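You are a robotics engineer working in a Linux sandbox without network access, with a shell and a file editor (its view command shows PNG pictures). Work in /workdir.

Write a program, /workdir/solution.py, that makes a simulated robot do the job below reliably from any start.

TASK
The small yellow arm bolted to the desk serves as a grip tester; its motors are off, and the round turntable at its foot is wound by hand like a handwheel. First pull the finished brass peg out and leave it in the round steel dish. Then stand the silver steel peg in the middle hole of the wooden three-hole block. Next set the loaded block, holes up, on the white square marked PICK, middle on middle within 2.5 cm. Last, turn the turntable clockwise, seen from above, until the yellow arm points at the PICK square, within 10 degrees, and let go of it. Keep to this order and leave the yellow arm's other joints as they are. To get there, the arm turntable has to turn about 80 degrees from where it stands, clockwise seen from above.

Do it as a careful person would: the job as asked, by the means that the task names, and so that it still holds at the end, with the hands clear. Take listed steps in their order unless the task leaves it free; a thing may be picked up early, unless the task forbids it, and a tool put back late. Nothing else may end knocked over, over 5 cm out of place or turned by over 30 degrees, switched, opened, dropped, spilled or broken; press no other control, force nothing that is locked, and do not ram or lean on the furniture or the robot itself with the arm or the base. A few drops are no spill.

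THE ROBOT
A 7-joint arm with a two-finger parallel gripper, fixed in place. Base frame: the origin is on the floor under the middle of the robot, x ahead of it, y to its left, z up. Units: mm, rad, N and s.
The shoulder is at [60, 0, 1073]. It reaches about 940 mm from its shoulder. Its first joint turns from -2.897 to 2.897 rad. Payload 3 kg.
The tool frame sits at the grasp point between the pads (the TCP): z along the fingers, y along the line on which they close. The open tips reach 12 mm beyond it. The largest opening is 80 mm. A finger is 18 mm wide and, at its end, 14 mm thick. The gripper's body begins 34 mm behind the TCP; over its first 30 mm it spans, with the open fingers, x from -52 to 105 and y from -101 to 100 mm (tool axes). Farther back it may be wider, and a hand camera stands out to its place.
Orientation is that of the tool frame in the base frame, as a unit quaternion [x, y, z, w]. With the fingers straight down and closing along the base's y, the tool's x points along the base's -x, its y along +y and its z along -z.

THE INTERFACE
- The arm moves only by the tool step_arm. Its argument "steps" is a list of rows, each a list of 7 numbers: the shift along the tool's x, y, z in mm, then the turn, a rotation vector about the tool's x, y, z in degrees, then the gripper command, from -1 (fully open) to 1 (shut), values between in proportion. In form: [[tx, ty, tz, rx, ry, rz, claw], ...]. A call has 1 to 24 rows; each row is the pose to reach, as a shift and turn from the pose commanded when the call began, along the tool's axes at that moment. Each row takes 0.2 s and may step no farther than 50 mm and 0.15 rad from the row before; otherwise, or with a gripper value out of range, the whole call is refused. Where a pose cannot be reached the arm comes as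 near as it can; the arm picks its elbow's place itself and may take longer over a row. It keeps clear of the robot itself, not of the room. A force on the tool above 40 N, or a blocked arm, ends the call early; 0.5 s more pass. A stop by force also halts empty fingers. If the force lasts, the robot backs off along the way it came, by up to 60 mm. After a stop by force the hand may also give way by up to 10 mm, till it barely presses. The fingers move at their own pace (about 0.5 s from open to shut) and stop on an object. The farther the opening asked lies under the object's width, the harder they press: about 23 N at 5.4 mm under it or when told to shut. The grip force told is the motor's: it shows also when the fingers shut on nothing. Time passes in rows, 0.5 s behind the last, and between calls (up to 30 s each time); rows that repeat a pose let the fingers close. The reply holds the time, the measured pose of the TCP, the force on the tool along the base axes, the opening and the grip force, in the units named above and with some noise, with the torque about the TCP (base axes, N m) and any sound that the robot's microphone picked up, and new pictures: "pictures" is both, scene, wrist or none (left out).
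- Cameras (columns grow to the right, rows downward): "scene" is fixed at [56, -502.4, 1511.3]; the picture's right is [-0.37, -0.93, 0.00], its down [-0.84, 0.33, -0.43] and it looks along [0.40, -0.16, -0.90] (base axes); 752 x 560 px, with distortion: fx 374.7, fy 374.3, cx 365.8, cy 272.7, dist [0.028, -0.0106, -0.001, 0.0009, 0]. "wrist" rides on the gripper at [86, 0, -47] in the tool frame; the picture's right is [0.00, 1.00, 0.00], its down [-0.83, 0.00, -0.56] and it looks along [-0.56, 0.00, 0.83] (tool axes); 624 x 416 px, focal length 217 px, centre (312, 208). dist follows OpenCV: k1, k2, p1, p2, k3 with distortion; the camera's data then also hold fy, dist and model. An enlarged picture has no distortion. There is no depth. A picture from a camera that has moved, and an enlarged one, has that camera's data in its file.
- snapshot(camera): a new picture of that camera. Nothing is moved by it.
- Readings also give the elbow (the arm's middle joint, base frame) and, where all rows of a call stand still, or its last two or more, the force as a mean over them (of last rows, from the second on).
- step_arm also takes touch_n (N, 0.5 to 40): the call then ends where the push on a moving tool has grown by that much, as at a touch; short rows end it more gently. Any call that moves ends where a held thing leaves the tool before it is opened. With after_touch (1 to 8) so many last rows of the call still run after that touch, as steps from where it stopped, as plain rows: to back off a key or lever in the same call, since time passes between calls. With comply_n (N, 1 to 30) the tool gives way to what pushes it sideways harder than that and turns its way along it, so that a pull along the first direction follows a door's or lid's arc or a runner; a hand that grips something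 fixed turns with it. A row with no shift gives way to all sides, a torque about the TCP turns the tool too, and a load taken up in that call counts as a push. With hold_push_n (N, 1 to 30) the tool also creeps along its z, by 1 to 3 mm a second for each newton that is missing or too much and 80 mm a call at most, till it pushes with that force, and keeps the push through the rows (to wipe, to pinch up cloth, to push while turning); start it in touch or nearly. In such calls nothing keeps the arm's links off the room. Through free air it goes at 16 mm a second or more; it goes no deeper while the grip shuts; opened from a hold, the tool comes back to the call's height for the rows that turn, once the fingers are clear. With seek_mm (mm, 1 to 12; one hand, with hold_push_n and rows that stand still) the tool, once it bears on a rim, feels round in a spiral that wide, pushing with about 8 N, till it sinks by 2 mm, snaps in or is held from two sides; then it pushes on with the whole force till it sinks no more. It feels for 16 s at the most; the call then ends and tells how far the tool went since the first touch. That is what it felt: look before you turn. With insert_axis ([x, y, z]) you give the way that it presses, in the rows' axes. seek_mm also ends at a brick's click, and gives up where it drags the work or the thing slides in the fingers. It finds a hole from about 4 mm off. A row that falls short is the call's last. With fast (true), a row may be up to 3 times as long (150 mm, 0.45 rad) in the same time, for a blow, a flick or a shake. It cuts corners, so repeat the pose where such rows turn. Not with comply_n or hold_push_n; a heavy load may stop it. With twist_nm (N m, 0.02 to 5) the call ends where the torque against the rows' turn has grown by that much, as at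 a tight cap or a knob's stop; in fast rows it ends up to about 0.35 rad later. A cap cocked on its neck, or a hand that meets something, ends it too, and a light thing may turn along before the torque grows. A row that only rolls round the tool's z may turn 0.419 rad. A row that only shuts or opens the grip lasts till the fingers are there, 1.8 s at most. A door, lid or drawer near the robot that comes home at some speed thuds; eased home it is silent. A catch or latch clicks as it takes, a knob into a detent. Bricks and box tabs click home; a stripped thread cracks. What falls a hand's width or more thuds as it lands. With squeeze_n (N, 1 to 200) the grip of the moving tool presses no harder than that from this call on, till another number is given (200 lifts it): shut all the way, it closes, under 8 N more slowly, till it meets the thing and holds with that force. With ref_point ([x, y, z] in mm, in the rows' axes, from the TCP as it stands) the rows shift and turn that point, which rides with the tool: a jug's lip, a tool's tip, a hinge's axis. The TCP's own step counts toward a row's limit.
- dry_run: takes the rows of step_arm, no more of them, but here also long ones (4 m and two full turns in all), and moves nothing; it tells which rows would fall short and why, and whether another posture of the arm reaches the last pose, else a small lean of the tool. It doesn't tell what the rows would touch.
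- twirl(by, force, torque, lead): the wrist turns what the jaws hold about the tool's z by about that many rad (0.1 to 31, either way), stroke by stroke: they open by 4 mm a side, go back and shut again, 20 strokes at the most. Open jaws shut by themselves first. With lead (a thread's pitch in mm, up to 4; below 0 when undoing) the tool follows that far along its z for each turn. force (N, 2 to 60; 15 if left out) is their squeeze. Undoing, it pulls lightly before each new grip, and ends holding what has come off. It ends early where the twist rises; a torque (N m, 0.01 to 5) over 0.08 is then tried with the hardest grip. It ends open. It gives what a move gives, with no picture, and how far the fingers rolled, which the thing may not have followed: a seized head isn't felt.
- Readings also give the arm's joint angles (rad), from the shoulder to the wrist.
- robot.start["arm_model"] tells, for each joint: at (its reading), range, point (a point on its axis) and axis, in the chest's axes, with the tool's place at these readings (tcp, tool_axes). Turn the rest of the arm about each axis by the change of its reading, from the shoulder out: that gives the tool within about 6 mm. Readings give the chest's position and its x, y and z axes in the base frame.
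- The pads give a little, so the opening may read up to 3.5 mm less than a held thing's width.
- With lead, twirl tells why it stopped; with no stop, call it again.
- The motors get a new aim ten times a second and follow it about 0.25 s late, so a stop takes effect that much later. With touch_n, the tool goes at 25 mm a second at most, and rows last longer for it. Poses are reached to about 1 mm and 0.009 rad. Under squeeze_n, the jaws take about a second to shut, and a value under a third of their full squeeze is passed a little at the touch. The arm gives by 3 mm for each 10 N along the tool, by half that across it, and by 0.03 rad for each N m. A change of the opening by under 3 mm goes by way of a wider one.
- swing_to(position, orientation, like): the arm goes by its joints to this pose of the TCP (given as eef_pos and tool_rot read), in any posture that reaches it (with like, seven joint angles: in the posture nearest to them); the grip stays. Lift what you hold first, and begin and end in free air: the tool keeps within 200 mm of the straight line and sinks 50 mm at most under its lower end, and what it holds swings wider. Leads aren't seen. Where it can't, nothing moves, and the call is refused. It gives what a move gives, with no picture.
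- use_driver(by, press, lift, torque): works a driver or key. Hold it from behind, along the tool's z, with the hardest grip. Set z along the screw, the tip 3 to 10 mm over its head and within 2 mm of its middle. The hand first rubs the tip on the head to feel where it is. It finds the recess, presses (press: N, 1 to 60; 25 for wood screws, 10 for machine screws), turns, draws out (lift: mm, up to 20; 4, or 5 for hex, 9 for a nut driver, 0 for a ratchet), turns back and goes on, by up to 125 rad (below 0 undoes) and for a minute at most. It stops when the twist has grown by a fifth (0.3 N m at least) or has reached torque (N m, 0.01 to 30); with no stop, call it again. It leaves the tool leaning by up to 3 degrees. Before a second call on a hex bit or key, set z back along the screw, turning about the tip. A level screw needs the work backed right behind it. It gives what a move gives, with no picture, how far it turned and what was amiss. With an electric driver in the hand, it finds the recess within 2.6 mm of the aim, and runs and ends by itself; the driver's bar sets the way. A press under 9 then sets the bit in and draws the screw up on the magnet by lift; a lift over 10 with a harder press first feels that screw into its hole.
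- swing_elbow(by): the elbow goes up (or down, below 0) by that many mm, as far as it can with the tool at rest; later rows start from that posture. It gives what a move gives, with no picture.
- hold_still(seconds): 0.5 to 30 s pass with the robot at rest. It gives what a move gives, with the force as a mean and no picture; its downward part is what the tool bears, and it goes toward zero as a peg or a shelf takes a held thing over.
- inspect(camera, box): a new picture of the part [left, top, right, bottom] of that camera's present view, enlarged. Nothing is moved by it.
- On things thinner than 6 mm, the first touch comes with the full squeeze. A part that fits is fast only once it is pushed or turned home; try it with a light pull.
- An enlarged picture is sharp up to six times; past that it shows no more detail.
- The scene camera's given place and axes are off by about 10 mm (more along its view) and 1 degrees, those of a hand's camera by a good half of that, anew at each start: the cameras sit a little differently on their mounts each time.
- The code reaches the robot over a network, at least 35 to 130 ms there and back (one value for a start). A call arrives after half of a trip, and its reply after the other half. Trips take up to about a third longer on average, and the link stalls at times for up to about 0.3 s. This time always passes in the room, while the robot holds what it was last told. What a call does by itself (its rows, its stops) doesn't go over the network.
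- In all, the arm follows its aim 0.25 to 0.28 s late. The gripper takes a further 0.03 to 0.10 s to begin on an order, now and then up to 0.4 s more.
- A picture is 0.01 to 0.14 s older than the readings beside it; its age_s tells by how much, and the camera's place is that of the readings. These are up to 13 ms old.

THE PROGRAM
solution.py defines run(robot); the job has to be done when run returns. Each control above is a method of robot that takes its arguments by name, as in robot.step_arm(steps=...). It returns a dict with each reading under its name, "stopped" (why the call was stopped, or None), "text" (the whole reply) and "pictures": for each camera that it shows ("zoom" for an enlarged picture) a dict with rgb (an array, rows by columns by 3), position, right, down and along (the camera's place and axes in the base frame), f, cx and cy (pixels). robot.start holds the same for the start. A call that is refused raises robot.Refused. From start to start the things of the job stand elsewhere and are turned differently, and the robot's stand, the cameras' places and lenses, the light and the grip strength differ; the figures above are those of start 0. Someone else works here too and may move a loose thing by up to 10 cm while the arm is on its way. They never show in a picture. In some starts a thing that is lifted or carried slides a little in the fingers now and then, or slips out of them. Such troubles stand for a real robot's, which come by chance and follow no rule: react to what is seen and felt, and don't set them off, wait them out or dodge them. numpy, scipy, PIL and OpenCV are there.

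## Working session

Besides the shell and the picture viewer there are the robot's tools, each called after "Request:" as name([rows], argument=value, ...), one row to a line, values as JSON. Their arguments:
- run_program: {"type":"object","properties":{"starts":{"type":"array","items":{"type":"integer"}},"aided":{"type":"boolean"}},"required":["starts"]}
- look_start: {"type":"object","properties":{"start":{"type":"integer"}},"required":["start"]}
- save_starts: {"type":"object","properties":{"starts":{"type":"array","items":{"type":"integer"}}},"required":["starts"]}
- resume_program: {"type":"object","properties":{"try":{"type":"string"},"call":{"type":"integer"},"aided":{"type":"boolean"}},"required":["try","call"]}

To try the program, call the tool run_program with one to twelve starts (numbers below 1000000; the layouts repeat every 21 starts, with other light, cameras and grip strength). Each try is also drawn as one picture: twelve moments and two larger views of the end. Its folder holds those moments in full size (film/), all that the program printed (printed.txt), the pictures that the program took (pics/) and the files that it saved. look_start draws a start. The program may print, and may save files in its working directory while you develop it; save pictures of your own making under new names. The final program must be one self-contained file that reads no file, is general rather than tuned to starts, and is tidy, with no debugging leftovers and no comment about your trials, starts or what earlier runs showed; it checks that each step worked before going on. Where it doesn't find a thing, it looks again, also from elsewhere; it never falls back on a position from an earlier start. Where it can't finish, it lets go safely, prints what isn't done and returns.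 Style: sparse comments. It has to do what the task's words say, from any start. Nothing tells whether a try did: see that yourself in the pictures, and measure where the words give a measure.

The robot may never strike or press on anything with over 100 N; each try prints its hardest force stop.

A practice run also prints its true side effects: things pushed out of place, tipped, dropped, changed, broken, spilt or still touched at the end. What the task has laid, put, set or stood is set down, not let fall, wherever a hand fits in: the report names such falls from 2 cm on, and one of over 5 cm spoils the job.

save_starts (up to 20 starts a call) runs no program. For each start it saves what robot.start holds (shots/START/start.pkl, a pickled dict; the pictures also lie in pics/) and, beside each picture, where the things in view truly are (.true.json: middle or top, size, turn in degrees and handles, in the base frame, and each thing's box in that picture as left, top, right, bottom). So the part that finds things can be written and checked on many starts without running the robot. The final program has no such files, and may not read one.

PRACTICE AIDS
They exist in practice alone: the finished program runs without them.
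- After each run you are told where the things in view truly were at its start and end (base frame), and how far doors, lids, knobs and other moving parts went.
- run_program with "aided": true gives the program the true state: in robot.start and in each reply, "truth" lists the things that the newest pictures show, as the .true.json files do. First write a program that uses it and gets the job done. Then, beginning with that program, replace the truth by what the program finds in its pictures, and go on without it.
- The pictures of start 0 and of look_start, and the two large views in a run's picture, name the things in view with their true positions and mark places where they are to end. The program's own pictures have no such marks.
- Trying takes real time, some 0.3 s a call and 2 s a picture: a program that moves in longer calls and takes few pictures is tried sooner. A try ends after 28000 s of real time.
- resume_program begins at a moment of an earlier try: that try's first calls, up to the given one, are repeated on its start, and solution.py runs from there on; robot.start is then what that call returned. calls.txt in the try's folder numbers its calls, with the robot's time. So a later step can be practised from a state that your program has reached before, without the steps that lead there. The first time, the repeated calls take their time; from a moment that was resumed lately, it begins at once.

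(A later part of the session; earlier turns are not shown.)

View /tmp/a.png

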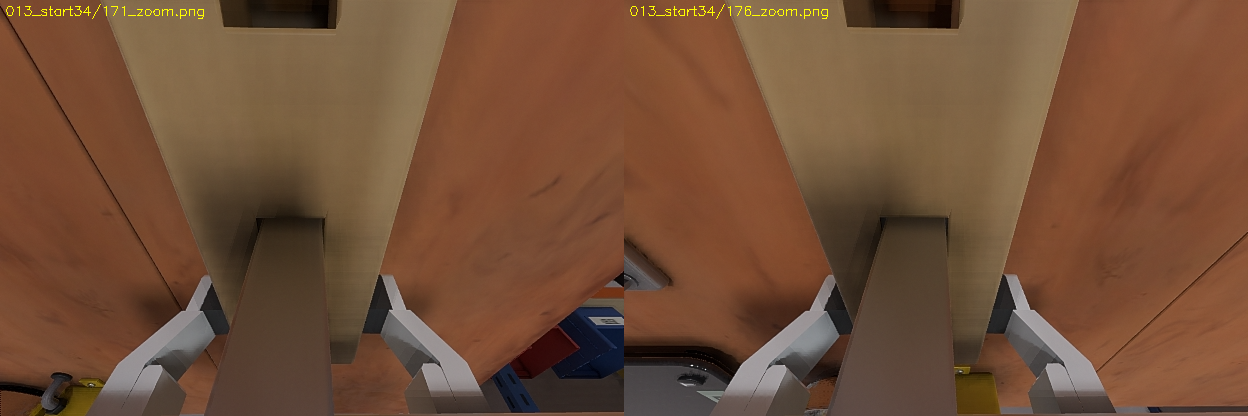

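```bash
cd /workdir; ls; ls dev; wc -l dev/p*.py dev/tail.py; cat dev/p1_motion.py
```

```text
__pycache__
dev
pics
runs
shots
solution.py
start0
a.png
b.png
base0.py
build.sh
data.py
exp1.py
h.py
joints.py
layouts.py
mkarm.py
mkheld.py
notes.py
o1.txt
o2.txt
old
p1_motion.py
p2_core.py
p2_things.py
p3_aided.py
p3_bench.py
p4_job.py
panda.py
plan2.py
plan3.py
plan_tt.py
sheet.py
sheet0.png
sheet1.png
sheet2.png
sheet3.png
show.py
spy.py
t1.py
t10.py
t11.py
t12.py
t13.py
t14.py
t15.py
t16.py
t17.py
t18.py
t19.py
t2.py
t20.py
t3.py
t4.py
t5.py
t6.py
t7.py
t8.py
t9.py
tail.py
trace.py
tri.py
  258 dev/p1_motion.py
  301 dev/p2_core.py
  132 dev/p2_things.py
  172 dev/p3_aided.py
  339 dev/p3_bench.py
  370 dev/p4_job.py
   35 dev/panda.py
   56 dev/plan2.py
   30 dev/plan3.py
   51 dev/plan_tt.py
   95 dev/tail.py
 1839 total
"""Brass peg into the dish, steel peg into the block, block onto PICK, yellow arm turned to PICK."""
import copy
import itertools

import cv2
import numpy as np
from scipy import ndimage
from scipy.optimize import least_squares
from scipy.spatial.transform import Rotation

DEG = np.pi / 180
UP = np.array([0.0, 0.0, 1.0])
SHOULDER = np.array([60.0, 0.0, 1073.0])

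# Sizes in mm.
DESK = 760.0
PEG = np.array([14.0, 14.0, 60.0])
BLOCK = np.array([150.0, 50.0, 26.0])
HOLE, HOLE_PITCH, HOLE_DEPTH = 16.0, 50.0, 20.0
BLOCK_TOP = DESK + BLOCK[2]
DISH_RADIUS, DISH_RIM, DISH_FLOOR = 59.0, DESK + 34, DESK + 11
KNOB_RADIUS, KNOB_TOP = 21.0, DESK + 83
STICKER = 60.0


class Retry(Exception):
    """The step in hand did not work; look again and start it over."""


class GiveUp(Exception):
    """The job cannot be finished."""


# ---------------------------------------------------------------- geometry

def turn(vector):
    return Rotation.from_rotvec(vector).as_matrix()


def turn_of(matrix):
    return Rotation.from_matrix(matrix).as_rotvec()


def rz(angle):
    c, s = np.cos(angle), np.sin(angle)
    return np.array([[c, -s, 0], [s, c, 0], [0, 0, 1]])


def wrap(angle, period=2 * np.pi):
    return (angle + period / 2) % period - period / 2


def azimuth(vector):
    return np.arctan2(vector[1], vector[0])


def at(point, z):
    return np.array([point[0], point[1], z], float)


def apart(a, b):
    return np.hypot(a[0] - b[0], a[1] - b[1])


def tool(heading, lean=0.0):
    """Fingers down, the camera looking toward `heading`, the fingers leaning that way by `lean`."""
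    return rz(heading) @ turn([0, -lean, 0]) @ np.diag([-1.0, 1.0, -1.0])


def tilt_and_heading(p, R):
    """Splits an orientation; the heading is unwrapped into the range of the last joint."""
    axis = np.cross(-UP, R[:, 2])
    sine = np.linalg.norm(axis)
    tilt = axis * np.arctan2(sine, -R[2, 2]) / max(sine, 1e-9)
    middle = azimuth(p - 207 * R[:, 2] - SHOULDER) + 45 * DEG
    return tilt, middle + wrap(azimuth(-(turn(-tilt) @ R)[:, 0]) - middle)


def blend(a, b, shares):
    (tilt_a, head_a), (tilt_b, head_b) = tilt_and_heading(*a), tilt_and_heading(*b)
    return [(a[0] + s * (b[0] - a[0]), turn(tilt_a + s * (tilt_b - tilt_a)) @ tool(head_a + s * (head_b - head_a)))
            for s in shares]


def between(a, b, step, turn_step=0.13):
    """Evenly spaced poses after pose a, up to pose b."""
    turns = [R for _, R in blend(a, b, np.linspace(0, 1, 7))]
    swing = 6 * max(np.linalg.norm(turn_of(first.T @ second)) for first, second in zip(turns, turns[1:]))
    count = int(np.ceil(max(np.linalg.norm(b[0] - a[0]) / step, swing / turn_step, 1)))
    return blend(a, b, np.arange(1, count + 1) / count)


def chain(poses, step, turn_step=0.13):
    return [pose for a, b in zip(poses, poses[1:]) for pose in between(a, b, step, turn_step)]


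def raised(pose, by):
    return pose[0] + by * UP, pose[1]


def same(a, b):
    return np.linalg.norm(a[0] - b[0]) < 1 and np.abs(a[1] - b[1]).max() < 0.005


def within_reach(p, R):
    flange = p - 207 * R[:, 2]
    inward = SHOULDER - flange
    inward = inward - R[:, 2] * (inward @ R[:, 2])
    stretch = np.linalg.norm(flange + 88 * inward / np.linalg.norm(inward) - SHOULDER)
    twist = tilt_and_heading(p, R)[1] - azimuth(flange - SHOULDER)
    return 225 < stretch < 706 and -108 * DEG < twist < 198 * DEG


def swing_between(a, b):
    return abs(tilt_and_heading(*a)[1] - tilt_and_heading(*b)[1])


class Box:
    def __init__(self, centre, size, R=np.eye(3)):
        self.centre, self.half, self.R = np.array(centre, float), np.array(size, float) / 2, R

    def distance(self, points):
        q = np.abs((points - self.centre) @ self.R) - self.half
        return np.linalg.norm(np.maximum(q, 0), axis=-1) + np.minimum(q.max(-1), 0)

    def corners(self):
        return np.array(list(itertools.product((-1, 1), repeat=3))) * self.half @ self.R.T + self.centre

    def surface(self, spacing=6.0):
        axes = [np.linspace(-h, h, int(2 * h / spacing) + 2) for h in self.half]
        grid = np.stack(np.meshgrid(*axes), -1).reshape(-1, 3)
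        return grid[(np.abs(grid) >= self.half - 1e-6).any(1)] @ self.R.T + self.centre

    def foot(self):
        return self.corners()[:, 2].min()

    def top(self):
        return self.corners()[:, 2].max()

    def grown(self, margin):
        return Box(self.centre, 2 * (self.half + margin), self.R)

    def placed(self, p, R):
        return Box(p + R @ self.centre, 2 * self.half, R @ self.R)

    def seen_from(self, p, R):
        return Box((self.centre - p) @ R, 2 * self.half, R.T @ self.R)


def ring(centre, radius, z, count=60):
    angles = np.arange(count) * 2 * np.pi / count
    return np.c_[centre[0] + radius * np.cos(angles), centre[1] + radius * np.sin(angles), np.full(count, z)]


HAND = [Box([0, 0, -49], [44, 202, 30]), Box([0, 0, -82], [64, 204, 36]), Box([-36, 0, -64], [32, 36, 52]),
        Box([94, 0, -58], [28, 28, 28], turn([0, -34 * DEG, 0])), Box([60, 0, -80], [76, 12, 14], turn([0, -30 * DEG, 0])),
        Box([0, 0, -130], [90, 180, 60]), Box([0, 0, -225], [110, 110, 130])]


def fingers(opening):
    return [box for side in (-1, 1) for box in (Box([0, side * (opening / 2 + 7), 1], [18, 14, 22]),
                                                Box([0, side * (opening / 2 + 16), -22], [20, 22, 24]))]


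def clearance(pose, boxes, points, floor=True):
    """Least distance from boxes that ride on the tool to the points and to the desk."""
    p, R = pose
    near = (points[np.linalg.norm(points - p + 60 * R[:, 2], axis=1) < 240] - p) @ R
    gaps = [box.distance(near).min() for box in boxes if len(near)]
    if floor:
        gaps += [p[2] + R[2] @ box.centre - np.abs(R[2] @ box.R) @ box.half - DESK for box in boxes]
    return min(gaps, default=np.inf)


# ---------------------------------------------------------------- motion

class Arm:
    def __init__(self, robot):
        self.robot = robot
        self.read(robot.start)
        self.aim = self.pose
        self.claw = -1.0 if self.width > 75 else 1.0

    def read(self, reply):
        self.p = np.array(reply["eef_pos"], float)
        self.R = Rotation.from_quat(reply["tool_rot"]).as_matrix()
        self.pose = (self.p, self.R)
        self.width = reply["grip_width"]
        self.force = np.array(reply["contact_force"], float)
        self.stopped, self.resting = reply["stopped"], False

    def rows(self, poses):
        p0, R0 = self.aim
        return [[float(v) for v in (*((p - p0) @ R0), *turn_of(R0.T @ R) / DEG, self.claw)] for p, R in poses]

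    def step(self, poses, **options):
        """Runs the poses; False if the arm was stopped on the way."""
        for first in range(0, len(poses), 20):
            part = poses[first:first + 20]
            self.read(self.robot.step_arm(steps=self.rows(part), **options))
            self.aim = self.pose if self.stopped else part[-1]
            if self.stopped:
                return False
        return True

    def go(self, *poses, step=45.0, turn_step=0.13):
        """A move through free air."""
        if not self.step(chain([self.aim, *poses], step, turn_step)):
            raise Retry(f"a move was stopped: {self.stopped}")
        p, R = self.aim
        if np.linalg.norm(self.p - p) > 8:
            self.aim = self.pose
            raise Retry("the arm fell short of a pose")
        self.aim = ((p + self.p) / 2, turn(turn_of(self.R @ R.T) / 2) @ R)

    def rest(self):
        self.resting = self.resting or self.step([self.aim])

    def offset(self, pose):
        """The aim that brings the measured pose to `pose`."""
        return self.aim[0] + pose[0] - self.p, pose[1] @ self.R.T @ self.aim[1]

    def settle(self, pose, tolerance=0.4, tries=4):
        for attempt in range(tries):
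            if apart(self.p, pose[0]) < tolerance and abs(self.p[2] - pose[0][2]) < 2:
                break
            gain = 1.0 if attempt == 0 else 0.6
            p, R = self.offset(pose)
            self.step(between(self.aim, (self.aim[0] + gain * (p - self.aim[0]), R if attempt == 0 else self.aim[1]), 10))

    def feel(self, shift, force, step=3.0):
        """Moves by `shift` or until a touch; True on a touch."""
        return not self.step(between(self.aim, (self.aim[0] + shift, self.aim[1]), step), touch_n=force)

    def set_opening(self, opening):
        """Takes effect with the next move."""
        self.claw = float(np.clip(1 - opening / 40, -1, 1))

    def grip(self, opening):
        self.set_opening(opening)
        self.step([self.aim] * 4)

    def can_follow(self, *poses):
        path = chain([self.aim, *poses], 150, 0.6)
        reply = self.robot.dry_run(steps=self.rows(path[-24:]))
        return "would fall short: row" not in reply["text"]

    def swing(self, pose):
        """Goes to the pose by the joints, into the plain elbow-up posture."""
        bearing = azimuth(pose[0] - SHOULDER)
        like = [bearing, 0.0, 0.0, 2.0, 0.0, 1.2, bearing - tilt_and_heading(*pose)[1]]
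        try:
            self.read(self.robot.swing_to(position=pose[0].tolist(), like=[float(q) for q in like],
                                          orientation=Rotation.from_matrix(pose[1]).as_quat().tolist()))
            self.aim = self.pose
        except self.robot.Refused:
            self.go(pose)
```

```bash
cd /workdir; cat dev/p2_core.py dev/p2_things.py
```

```text
# ---------------------------------------------------------------- pictures

CAMERA, CAMERA_TILT = np.array([86.0, 0.0, -47.0]), 34.2 * DEG
CAMERA_AXES = rz(-np.pi / 2) @ turn([0, CAMERA_TILT, 0])

# Hues as log(red / green) and log(green / blue) after white balance, and their spreads.
HUES = {"desk": (0.43, 0.35, 0.11, 0.15), "grey": (0.04, 0.0, 0.12, 0.11), "wood": (0.2, 0.33, 0.075, 0.12),
        "brass": (0.27, 0.78, 0.16, 0.2), "yellow": (0.3, 1.45, 0.2, 0.45), "red": (1.35, -0.05, 0.35, 0.25)}


def looking_at(point, heading, distance, slant):
    """The tool pose whose camera looks at the point, `slant` off the vertical."""
    R = tool(heading, slant - CAMERA_TILT)
    return point - R @ (CAMERA + distance * CAMERA_AXES[2]), R


class Lens:
    """What is learnt about the hand camera: how it sits on its mount, and how it shows the desk."""

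    def __init__(self):
        self.mount, self.offset, self.offsets = np.zeros(6), np.zeros(6), []
        self.desk = np.log([180.0, 115.0, 80.0])

    def balance(self, views):
        logs = np.vstack([view.logs.reshape(-1, 3) for view in views])
        red, blue = logs[:, 0] - logs[:, 1], logs[:, 1] - logs[:, 2]
        orange = (red > 0.22) & (red < 0.85) & (blue > 0.12) & (blue < 0.75) & (logs[:, 0] > 4) & (logs[:, 0] < 5.53)
        if orange.mean() > 0.02:
            self.desk = np.median(logs[orange, 1]) + np.array([np.median(red[orange]), 0, -np.median(blue[orange])])
        for view in views:
            view.maps.clear()


class View:
    """A picture of the hand camera, taken with the tool at `pose`."""

    def __init__(self, picture, lens, pose):
        self.lens, self.pose, self.maps = lens, pose, {}
        self.logs = np.log(np.asarray(picture["rgb"], np.float32) + 4)
        self.open = np.ones(self.logs.shape[:2], np.float32)
        self.f, self.middle = picture["f"], np.array([picture["cx"], picture["cy"]]) - 0.5
        self.position = np.array(picture["position"], float)
        self.axes = np.array([picture[key] for key in ("right", "down", "along")], float)
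        lens.offsets.append(np.r_[self.position - pose[0] - pose[1] @ CAMERA, turn_of(self.axes.T @ CAMERA_AXES @ pose[1].T)])

    def cover(self, boxes):
        """The pixels that these boxes fill."""
        mask = np.zeros(self.open.shape, np.uint8)
        position, axes = self.place()
        for corners in (box.corners() for box in boxes):
            if ((corners - position) @ axes[2]).min() > 5:
                pixels = 8 * self.project(corners).clip(-9999, 9999)
                cv2.fillConvexPoly(mask, cv2.convexHull(pixels.astype(np.int32)), 1, shift=3)
        return mask > 0

    def without(self, boxes, margin=0.0):
        """The same picture less what these boxes hide."""
        view = copy.copy(self)
        view.open = self.open * ~self.cover([box.grown(margin) for box in boxes])
        return view

    def place(self):
        offset, mount = self.lens.offset, self.lens.mount
        axes = self.axes @ turn(offset[3:])
        return self.position - offset[:3] + mount[:3] @ axes, turn(mount[3:]) @ axes

    def project(self, points):
        position, axes = self.place()
        q = (points - position) @ axes.T
        return self.middle + self.f * q[..., :2] / np.maximum(q[..., 2:], 1.0)

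    def map(self, kind):
        """How well each pixel answers to a kind of surface, from 0 to 1."""
        if kind not in self.maps:
            logs = self.logs - self.lens.desk
            if kind.startswith("not "):
                fits = 1 - self.map(kind[4:])
            elif kind == "steel":
                fits = self.map("grey") * np.clip(3 * logs[..., 1] + 2.2, 0, 1)
            elif kind == "white":
                fits = self.map("grey") * np.clip(4 * logs[..., 1], 0, 1)
            else:
                red, blue, red_spread, blue_spread = HUES[kind]
                off = (((logs[..., 0] - logs[..., 1] + HUES["desk"][0] - red) / red_spread) ** 2 +
                       ((logs[..., 1] - logs[..., 2] + HUES["desk"][1] - blue) / blue_spread) ** 2)
                fits = 1 / (1 + (off / 2) ** 3)
            self.maps[kind] = fits.astype(np.float32)
        return self.maps[kind]


def sample(image, pixels):
    flat = np.clip(pixels, -9, 9999).reshape(-1, 2).astype(np.float32)
    rows = np.resize(flat, (len(flat) // 1024 + 1, 1024, 2))
    values = cv2.remap(image, rows, None, cv2.INTER_LINEAR).reshape(-1, *image.shape[2:])
    return values[:len(flat)].reshape(pixels.shape[:-1] + image.shape[2:])


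def answers(view, kind, places, offsets):
    """For each place and each offset from it, the answer to `kind` and whether the picture shows that point."""
    position, axes = view.place()
    places, offsets = np.float32((places - position) @ axes.T), np.float32(offsets @ axes.T)
    x, y, z = (places[:, None, k] + offsets[:, k] for k in range(3))
    scale = np.float32(view.f) / np.maximum(z, 1)
    pixels = [(v * scale + np.float32(middle)).clip(-9, 9999) for v, middle in zip((x, y), view.middle)]
    shown = cv2.remap(view.open, *pixels, cv2.INTER_LINEAR) > 0.99
    return shown * cv2.remap(view.map(kind), *pixels, cv2.INTER_LINEAR), shown


def share(views, kind, cells):
    """For each cell of a grid, the summed answers to `kind` and the number of views that show it."""
    return np.sum([answers(view, kind, cells[:, 0], cells[0] - cells[0, 0]) for view in views], axis=0)


def grid(centre, half_x, half_y, spacing, z=0.0):
    x, y = (np.linspace(-h, h, int(round(2 * h / spacing)) + 1) for h in (half_x, half_y))
    return np.stack(np.meshgrid(x + centre[0], y + centre[1], [z]), -1)[:, :, 0]


def patch(half_x, half_y, spacing, z):
    return grid((0, 0), half_x, half_y, spacing, z).reshape(-1, 3)


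def frame(half_x, half_y, spacing, z):
    points = patch(half_x, half_y, spacing, z)
    return points[(np.abs(points[:, :2]) > [half_x - 0.1, half_y - 0.1]).any(1)]


def likeness(views, looks, places, yaw):
    """How well a thing's coloured parts, given as (kind, points), are borne out at these places, and how well they show."""
    total = weight = np.zeros(len(places))
    for view in views:
        sight = view.position - places - looks[0][1].mean(0)
        score, shown = 1.0, np.clip(5 * sight[:, 2] / np.linalg.norm(sight, axis=1) - 1.4, 0, 1)
        for kind, points in looks:
            fits, seen = (part.mean(1) for part in answers(view, kind, places, points @ rz(yaw).T))
            score, shown = score * fits / np.maximum(seen, 1e-6), np.minimum(shown, seen)
        total, weight = total + score * shown ** 2, weight + shown ** 2
    return total / np.maximum(weight, 0.6 * min(len(views), 2)), weight


def search(views, looks, centre, span, spacing, yaws=(0.0,), count=1, within=None):
    """The likeliest places on the level of `centre`, as (score, place, yaw)."""
    kind, points = looks[0]
    places = grid(centre, span, span, spacing, centre[2])
    keep = within.distance(places) < 0 if within else np.ones(places.shape[:2], bool)
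    if keep.sum() > 400:
        total, seen = share(views, kind, places + points[:, 2].mean() * UP)
        keep &= ndimage.gaussian_filter(total / np.maximum(seen, 1), np.ptp(points[:, :2], axis=0).min() / spacing / 3) > 0.25
    places = places[keep][::keep.sum() // 30000 + 1]
    if not len(places):
        return []
    if len(places) > 1000:
        trial = np.max([likeness(views, looks, places, yaw)[0] for yaw in yaws[::len(yaws) // 4 + 1]], axis=0)
        places = places[np.argsort(-trial)[:1000]]
    scores = np.array([likeness(views, looks, places, yaw)[0] for yaw in yaws])
    found = []
    while len(found) < count and scores.max() > 0.03:
        i, j = np.unravel_index(scores.argmax(), scores.shape)
        found.append((scores[i, j], places[j], yaws[i]))
        scores[:, np.linalg.norm(places - places[j], axis=1) < max(np.ptp(points[:, :2], axis=0).max() / 2, 25)] = 0
    return found


def desk_outline(views, centre):
    """A box round the part of the desk that the pictures show."""
    cells = grid(centre, 700, 700, 5, DESK)
    total, seen = share(views, "desk", cells)
    bare = ndimage.binary_opening(ndimage.binary_closing(total > 0.45 * seen, iterations=2), iterations=3)
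    labels, count = ndimage.label(bare)
    if not count:
        return Box(at(centre, DESK), [1400, 1400, 400])
    middle, size, angle = cv2.minAreaRect(cells[labels == np.argmax(np.bincount(labels[bare]))][:, :2].astype(np.float32))
    return Box(at(middle, DESK), [size[0] + 20, size[1] + 20, 400], rz(angle * DEG))


def outline(corners, normal=UP, other=None, counts=(3, 8)):
    """Short pieces of edge along a path, each as its ends and the normals of the faces that meet in it."""
    pieces = []
    for a, b in zip(corners, corners[1:]):
        length = np.linalg.norm(b - a)
        trim = min(1.5 / length, 0.1)
        marks = a + np.linspace(trim, 1 - trim, int(np.clip(length / 12, *counts)) + 1)[:, None] * (b - a)
        pieces += [[start, end, normal, normal if other is None else other] for start, end in zip(marks, marks[1:])]
    return np.array(pieces)


def square(centre, side):
    return outline(centre + side / 2 * np.array([[1, 1, 0], [-1, 1, 0], [-1, -1, 0], [1, -1, 0], [1, 1, 0]]))


def box_edges(size):
    axes, pieces = np.eye(3), []
    for k, i, j in itertools.product(range(3), (-1, 1), (-1, 1)):
        first, second = i * axes[k - 1], j * axes[k - 2]
        pieces.append(outline([(first + second + s * axes[k]) * size / 2 for s in (-1, 1)], first, second))
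    return np.vstack(pieces)


def trace(view, edges, pose, reach):
    """Looks across each visible piece of edge for the sharpest step, `reach` mm to both sides."""
    p, R = pose
    ends = edges[:, :2] @ R.T + p
    sight = view.place()[0] - ends.mean(1)
    distance = np.linalg.norm(sight, axis=1)
    a, b = view.project(ends).transpose(1, 0, 2)
    length = np.linalg.norm(b - a, axis=1)
    across = (b - a)[:, ::-1] * [1, -1] / np.maximum(length, 1e-6)[:, None]
    scale = view.f / -(sight @ view.place()[1][2]).clip(None, -1)
    half = int(np.clip(np.median(scale) * reach, 2, 60)) + 2
    steps = np.arange(-half, half + 0.1, 0.5)
    along = a[:, None] + np.linspace(0, 1, 9)[:, None] * (b - a)[:, None]
    pixels = along[:, None] + steps[:, None, None] * across[:, None, None]
    facing = np.einsum("nkd,nd->nk", edges[:, 2:] @ R.T, sight).max(1) > 0.04 * distance
    shown = facing & (length > 1.5) & (sample(view.open, pixels[:, ::len(steps) // 2]).min((1, 2)) > 0.99)
    profile = sample(view.logs, pixels[shown]).mean(2)
    slope = np.linalg.norm(ndimage.gaussian_filter1d(profile, 2.0, axis=1, order=1, mode="nearest"), axis=2) * 2
    peak = (slope[:, 1:-1] >= slope[:, :-2]) & (slope[:, 1:-1] >= slope[:, 2:])
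    best = (peak * np.sqrt(slope[:, 1:-1]) * np.exp(-(steps[1:-1] / half) ** 2)).argmax(1) + 1
    left, top, right = (slope[np.arange(len(best)), best + k] for k in (-1, 0, 1))
    shift = steps[best] + 0.25 * np.clip((right - left) / np.maximum(2 * top - left - right, 1e-9), -1, 1)
    across = across[shown]
    return dict(view=view, middle=edges[shown, :2].mean(1), across=across, weight=np.clip(top / 0.025 - 0.3, 0, 1),
                level=((a + b)[shown] / 2 * across).sum(1) + shift, unit=np.maximum(0.4 * scale[shown], 0.7))


def fit(views, edges, pose, freedom, reaches, tolerance=1.7):
    """Draws a thing's edges onto the pictures. `freedom` is how far it may shift and turn in its own axes.

    Returns the pose and the share of the visible edges that the pictures bear out."""
    freedom = np.array(freedom, float)
    free = freedom > 0

    def moved(values):
        change = np.zeros(6)
        change[free] = values * freedom[free]
        return pose[0] + pose[1] @ change[:3], pose[1] @ turn(change[3:])

    def misses(values):
        p, R = moved(values)
        return np.concatenate([((t["view"].project(t["middle"] @ R.T + p) * t["across"]).sum(1) - t["level"]) / t["unit"]
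                               for t in traces])

    values = np.zeros(free.sum())
    for reach in reaches:
        traces = [trace(view, edges, moved(values), reach) for view in views]
        weight = np.concatenate([t["weight"] for t in traces])
        if len(weight) < 6:
            return pose, 0.0
        values = least_squares(lambda v: np.r_[weight * np.arcsinh(misses(v) * 3 / reach), v], values,
                               loss="cauchy", f_scale=1.5, max_nfev=25).x
    return moved(values), float(np.mean(weight / (1 + (misses(values) / tolerance) ** 4)))


def read_word(view, pose, words=("PICK", "DROP")):
    """Which word stands at one of the sticker's four sides."""
    best = (0.45, None)
    for quarter in range(4):
        strip = grid((0, -22), 24, 6.5, 0.25)[::-1] @ (pose[1] @ rz(quarter * np.pi / 2)).T + pose[0]
        grey = sample(view.logs, view.project(strip))[..., 1]
        ink = (ndimage.grey_closing(grey, 21) - grey > 0.45).astype(np.uint8)
        if cv2.morphologyEx(ink, cv2.MORPH_OPEN, np.ones((3, 3))).mean() < 0.05:
            continue
        for word in words:
            written = cv2.putText(np.zeros((100, 300), np.uint8), word, (10, 80), cv2.FONT_HERSHEY_SIMPLEX, 2.5, 1, 9)
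            small = []
            for image in (ink, written):
                x, y, w, h = cv2.boundingRect(cv2.morphologyEx(image, cv2.MORPH_OPEN, np.ones((3, 3))))
                crop = image[y:y + h + 1, x:x + w + 1].astype(np.float32)
                small.append(cv2.GaussianBlur(cv2.resize(crop, (64, 20)), (0, 0), 1.5))
            best = max(best, (cv2.matchTemplate(*small, cv2.TM_CCOEFF_NORMED)[0, 0], word), key=lambda pair: pair[0])
    return best[1]


class Sighting:
    """Where a sticker's corners lie in one picture, in the order that they have at `yaw`."""

    def __init__(self, view, sticker, yaw):
        quarters = round((yaw - azimuth(sticker.R[:, 0])) / (np.pi / 2))
        self.view, self.sticker = view, Box(sticker.centre, 2 * sticker.half, sticker.R @ rz(quarters * np.pi / 2))
        self.pixels = view.project(patch(STICKER / 2, STICKER / 2, STICKER, 0) @ self.sticker.R.T + sticker.centre)
        self.scale = np.sqrt(200 * np.linalg.norm(sticker.centre - view.position)) / view.f


def calibrate(lens, sightings):
    """Sets the camera's mount so that all pictures of one sticker agree. Returns its middle and the miss in mm."""
    corners = patch(STICKER / 2, STICKER / 2, STICKER, 0)
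    start = sightings[0].sticker
    lens.offset = np.median(lens.offsets, axis=0)

    def misses(values):
        lens.mount = values[:6] * [1, 1, 1, DEG, DEG, DEG]
        points = at(values[6:], DESK + 0.2) + values[9] * corners @ rz(values[8]).T
        off = [(s.view.project(points) - s.pixels).ravel() * s.scale for s in sightings]
        return np.r_[np.concatenate(off), 0.15 * values[:6] / [6, 6, 6, 0.7, 0.7, 0.7], 60 * (values[9] - 1)]

    values = least_squares(misses, np.r_[np.zeros(6), start.centre[:2], azimuth(start.R[:, 0]), 1]).x
    values = least_squares(misses, values, loss="soft_l1", f_scale=0.3).x
    miss = float(np.sqrt(np.mean(misses(values)[:-7] ** 2)))
    return Box(at(values[6:], DESK), 2 * start.half, rz(values[8])), miss


# ---------------------------------------------------------------- things

class Model:
    """What a thing looks like. `looks` is given about its middle with z up; `attitude` lays the thing that way."""

    def __init__(self, size, looks, edges, period, attitude=np.eye(3)):
        self.size, self.looks, self.edges, self.attitude = np.array(size, float), looks, edges, attitude
        self.period, self.height = period, np.abs(attitude[2]) @ self.size
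        reach = np.hypot(*self.size[:2]) / 2
        self.yaws = np.arange(0, period, min(4.0 / reach, 15 * DEG)) if period else np.zeros(1)

    def search(self, views, centre, floor, span, count=1, within=None):
        spacing = np.clip(self.size[:2].min() / 12, 2.5, 4)
        return [Thing(self, place, yaw, score) for score, place, yaw in
                search(views, self.looks, at(centre, floor + self.height / 2), span, spacing, self.yaws, count, within)]


class Thing(Box):
    def __init__(self, model, place, yaw, score=1.0):
        super().__init__(place, model.size, rz(yaw) @ model.attitude)
        self.model, self.yaw, self.score = model, yaw, score

    def likeness(self, *views):
        return [value[0] for value in likeness(views, self.model.looks, self.centre[None], self.yaw)]

    def refined(self, views, freedom=(8, 8, 0, 0, 0, 0.2), reaches=(2.5, 2, 1.2)):
        """From a rough place to an exact one. The score tells how well the edges are borne out."""
        model, best = self.model, Thing(self.model, self.centre, self.yaw, 0.0)
        yaws = self.yaw + np.arange(-3, 4) * model.yaws[1] / 2 if model.period else model.yaws
        twists = (0, -0.2, 0.2) if model in UPRIGHT.values() else (0,)
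        starts = [(place, yaw + twist) for score, place, yaw in search(views, model.looks, self.centre, 8, 1, yaws)
                  for twist in twists if score > 0.15]
        freedom = np.abs(np.reshape(freedom, (2, 3)) @ model.attitude).ravel()
        for place, yaw in starts + [(self.centre, self.yaw)]:
            (p, R), support = fit(views, model.edges, (place, rz(yaw) @ model.attitude), freedom, reaches)
            if support > best.score + 0.02:
                best = Thing(model, p, azimuth(R @ model.attitude[0]), support)
                best.R = R
        return best


def disc(radius, z):
    return np.vstack([ring((0, 0), radius * k / 3, z, 6 * k) for k in (1, 2, 3)])


def circle(radius, z):
    points = ring((0, 0), radius, z, 48)
    return outline(np.vstack([points, points[:1]]), counts=(1, 1))


PEG_EDGES = box_edges(PEG - 0.4)


def peg_model(metal, lying):
    half, top = (PEG[2] / 2, PEG[0] / 2) if lying else (PEG[0] / 2, PEG[2] / 2)
    looks = [(metal, patch(half - 2, PEG[0] / 2 - 2, 5, top)), ("not " + metal, frame(half + 4, PEG[0] / 2 + 4, 6, top))]
    if lying:
        return Model(PEG, looks, PEG_EDGES, np.pi, turn([0, np.pi / 2, 0]))
    return Model(PEG, looks, PEG_EDGES[PEG_EDGES[:, :2, 2].min(1) > -15], np.pi / 2)


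HOLES = np.array([[k * HOLE_PITCH, 0, BLOCK[2] / 2] for k in (0, -1, 1)])
PLATE = np.array([150.0, 150.0, 8.0])
UPRIGHT, LYING = ({metal: peg_model(metal, lying) for metal in ("brass", "steel")} for lying in (False, True))
MODELS = {
    "sticker": Model([STICKER, STICKER, 0], [("white", np.vstack([frame(27.5, 27.5, 9, 0), patch(5, 5, 10, 0)])),
                                             ("not white", frame(32.5, 32.5, 9, 0))], square(np.zeros(3), STICKER), np.pi / 2),
    "block": Model(BLOCK, [("wood", np.vstack([frame(72, 22, 12, 13), patch(25, 10, 50, 13)])), ("not wood", frame(80, 30, 12, 13)),
                           ("not wood", np.vstack([hole + patch(3, 3, 6, 0) for hole in HOLES]))],
                   np.vstack([box_edges(BLOCK - 0.6)] + [square(hole, HOLE) for hole in HOLES]), np.pi),
    "dish": Model([2 * DISH_RADIUS, 2 * DISH_RADIUS, DISH_RIM - DESK],
                  [("steel", disc(54, 17)), ("not steel", ring((0, 0), 64, 17, 30))], circle(DISH_RADIUS, 17), 0),
    "stop button": Model([76, 76, 56], [("red", disc(16, 55)), ("not red", ring((0, 0), 27, 55, 12)),
                                        ("not desk", frame(31, 31, 8, 28))], None, np.pi / 2),
    "foot plate": Model(PLATE, [("yellow", patch(20, 20, 10, 90)), ("steel", frame(70, 70, 14, 4)), ("desk", frame(81, 81, 16, 4)),
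                                ("not desk", disc(45, 4))], box_edges(PLATE), np.pi / 2),
}


def link(a, b, width, height):
    """A link of the yellow arm between two joints, given as (forward, up)."""
    a, b = np.array([a[0], 0, a[1]], float), np.array([b[0], 0, b[1]], float)
    return Box((a + b) / 2, [np.linalg.norm(b - a) + height * 0.7, width, height], turn([0, -azimuth((b - a)[::2]), 0]))


LINKS = [Box([0, 0, 862], [62, 72, 68]), link((0, 875), (86, 998), 62, 42), link((86, 998), (216, 998), 54, 36)]
CLAW = Box([218, 0, 945], [40, 75, 84])


def arm_heading(views, axis):
    """Where the yellow arm points, and the share of its outline that the pictures show in yellow."""
    evidence = [view.open * (view.map("yellow") - np.maximum(view.map("desk"), view.map("steel"))) for view in views]

    def agreement(heading):
        masks = [view.cover([box.placed(at(axis, 0), rz(heading)) for box in LINKS]) for view in views]
        total = sum(image[mask].sum() for image, mask in zip(evidence, masks))
        return total, total / max(sum(view.open[mask].sum() for view, mask in zip(views, masks)), 1.0)

    heading = max(np.arange(0, 360, 4) * DEG, key=agreement)
    heading = max(heading + np.arange(-4, 4.1, 0.5) * DEG, key=agreement)
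    return heading, agreement(heading)[1]


def in_hand(view, held, edges):
    """Where a held box sits on the tool by now, and how well the picture bears that out."""
    p, R = view.pose
    edges = edges @ held.R.T
    down = R.T @ -UP * [1, 0, 1]

    def trial(slide, pivot, play, reaches, doubt):
        swung = R @ turn([0, pivot, 0])
        freedom = (play, 0.7, play, 0.004, 0.04 * bool(pivot), 0)
        (centre, axes), support = fit([view], edges, (p + swung @ (held.centre + slide * down), swung), freedom, reaches, 1.2)
        return support - doubt, Box(centre, 2 * held.half, axes @ held.R).seen_from(p, R)

    trials = [trial(0, 0, 0.6, (2, 1.2), 0)]
    if trials[0][0] < 0.88:
        trials += [trial(slide, 0, 1.5, (2.5, 1.2), 0.04) for slide in (-3, 1.5, *range(3, 34, 3))]
    if max(support for support, _ in trials) < 0.8:
        trials += [trial(slide, side * pivot, 3, (3.5, 2, 1.2), 0.17) for slide in (0, 6, 12, 18)
                   for pivot in (0.07, 0.16, 0.28, 0.42, 0.6) for side in (-1, 1)]
    return max(trials, key=lambda found: found[0])


def by_its_foot(view, peg):
    """A held upright peg, shifted sideways to where the picture shows its lower end."""
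    p, R = view.pose
    edges = PEG_EDGES @ peg.R.T
    (centre, _), support = fit([view], edges[edges[:, :2].mean(1) @ R[2] < -5], (p + R @ peg.centre, R), (2, 1, 0, 0, 0, 0), (2, 1.2))
    return Box((centre - p) @ R, PEG, peg.R) if support > 0.6 else peg
```

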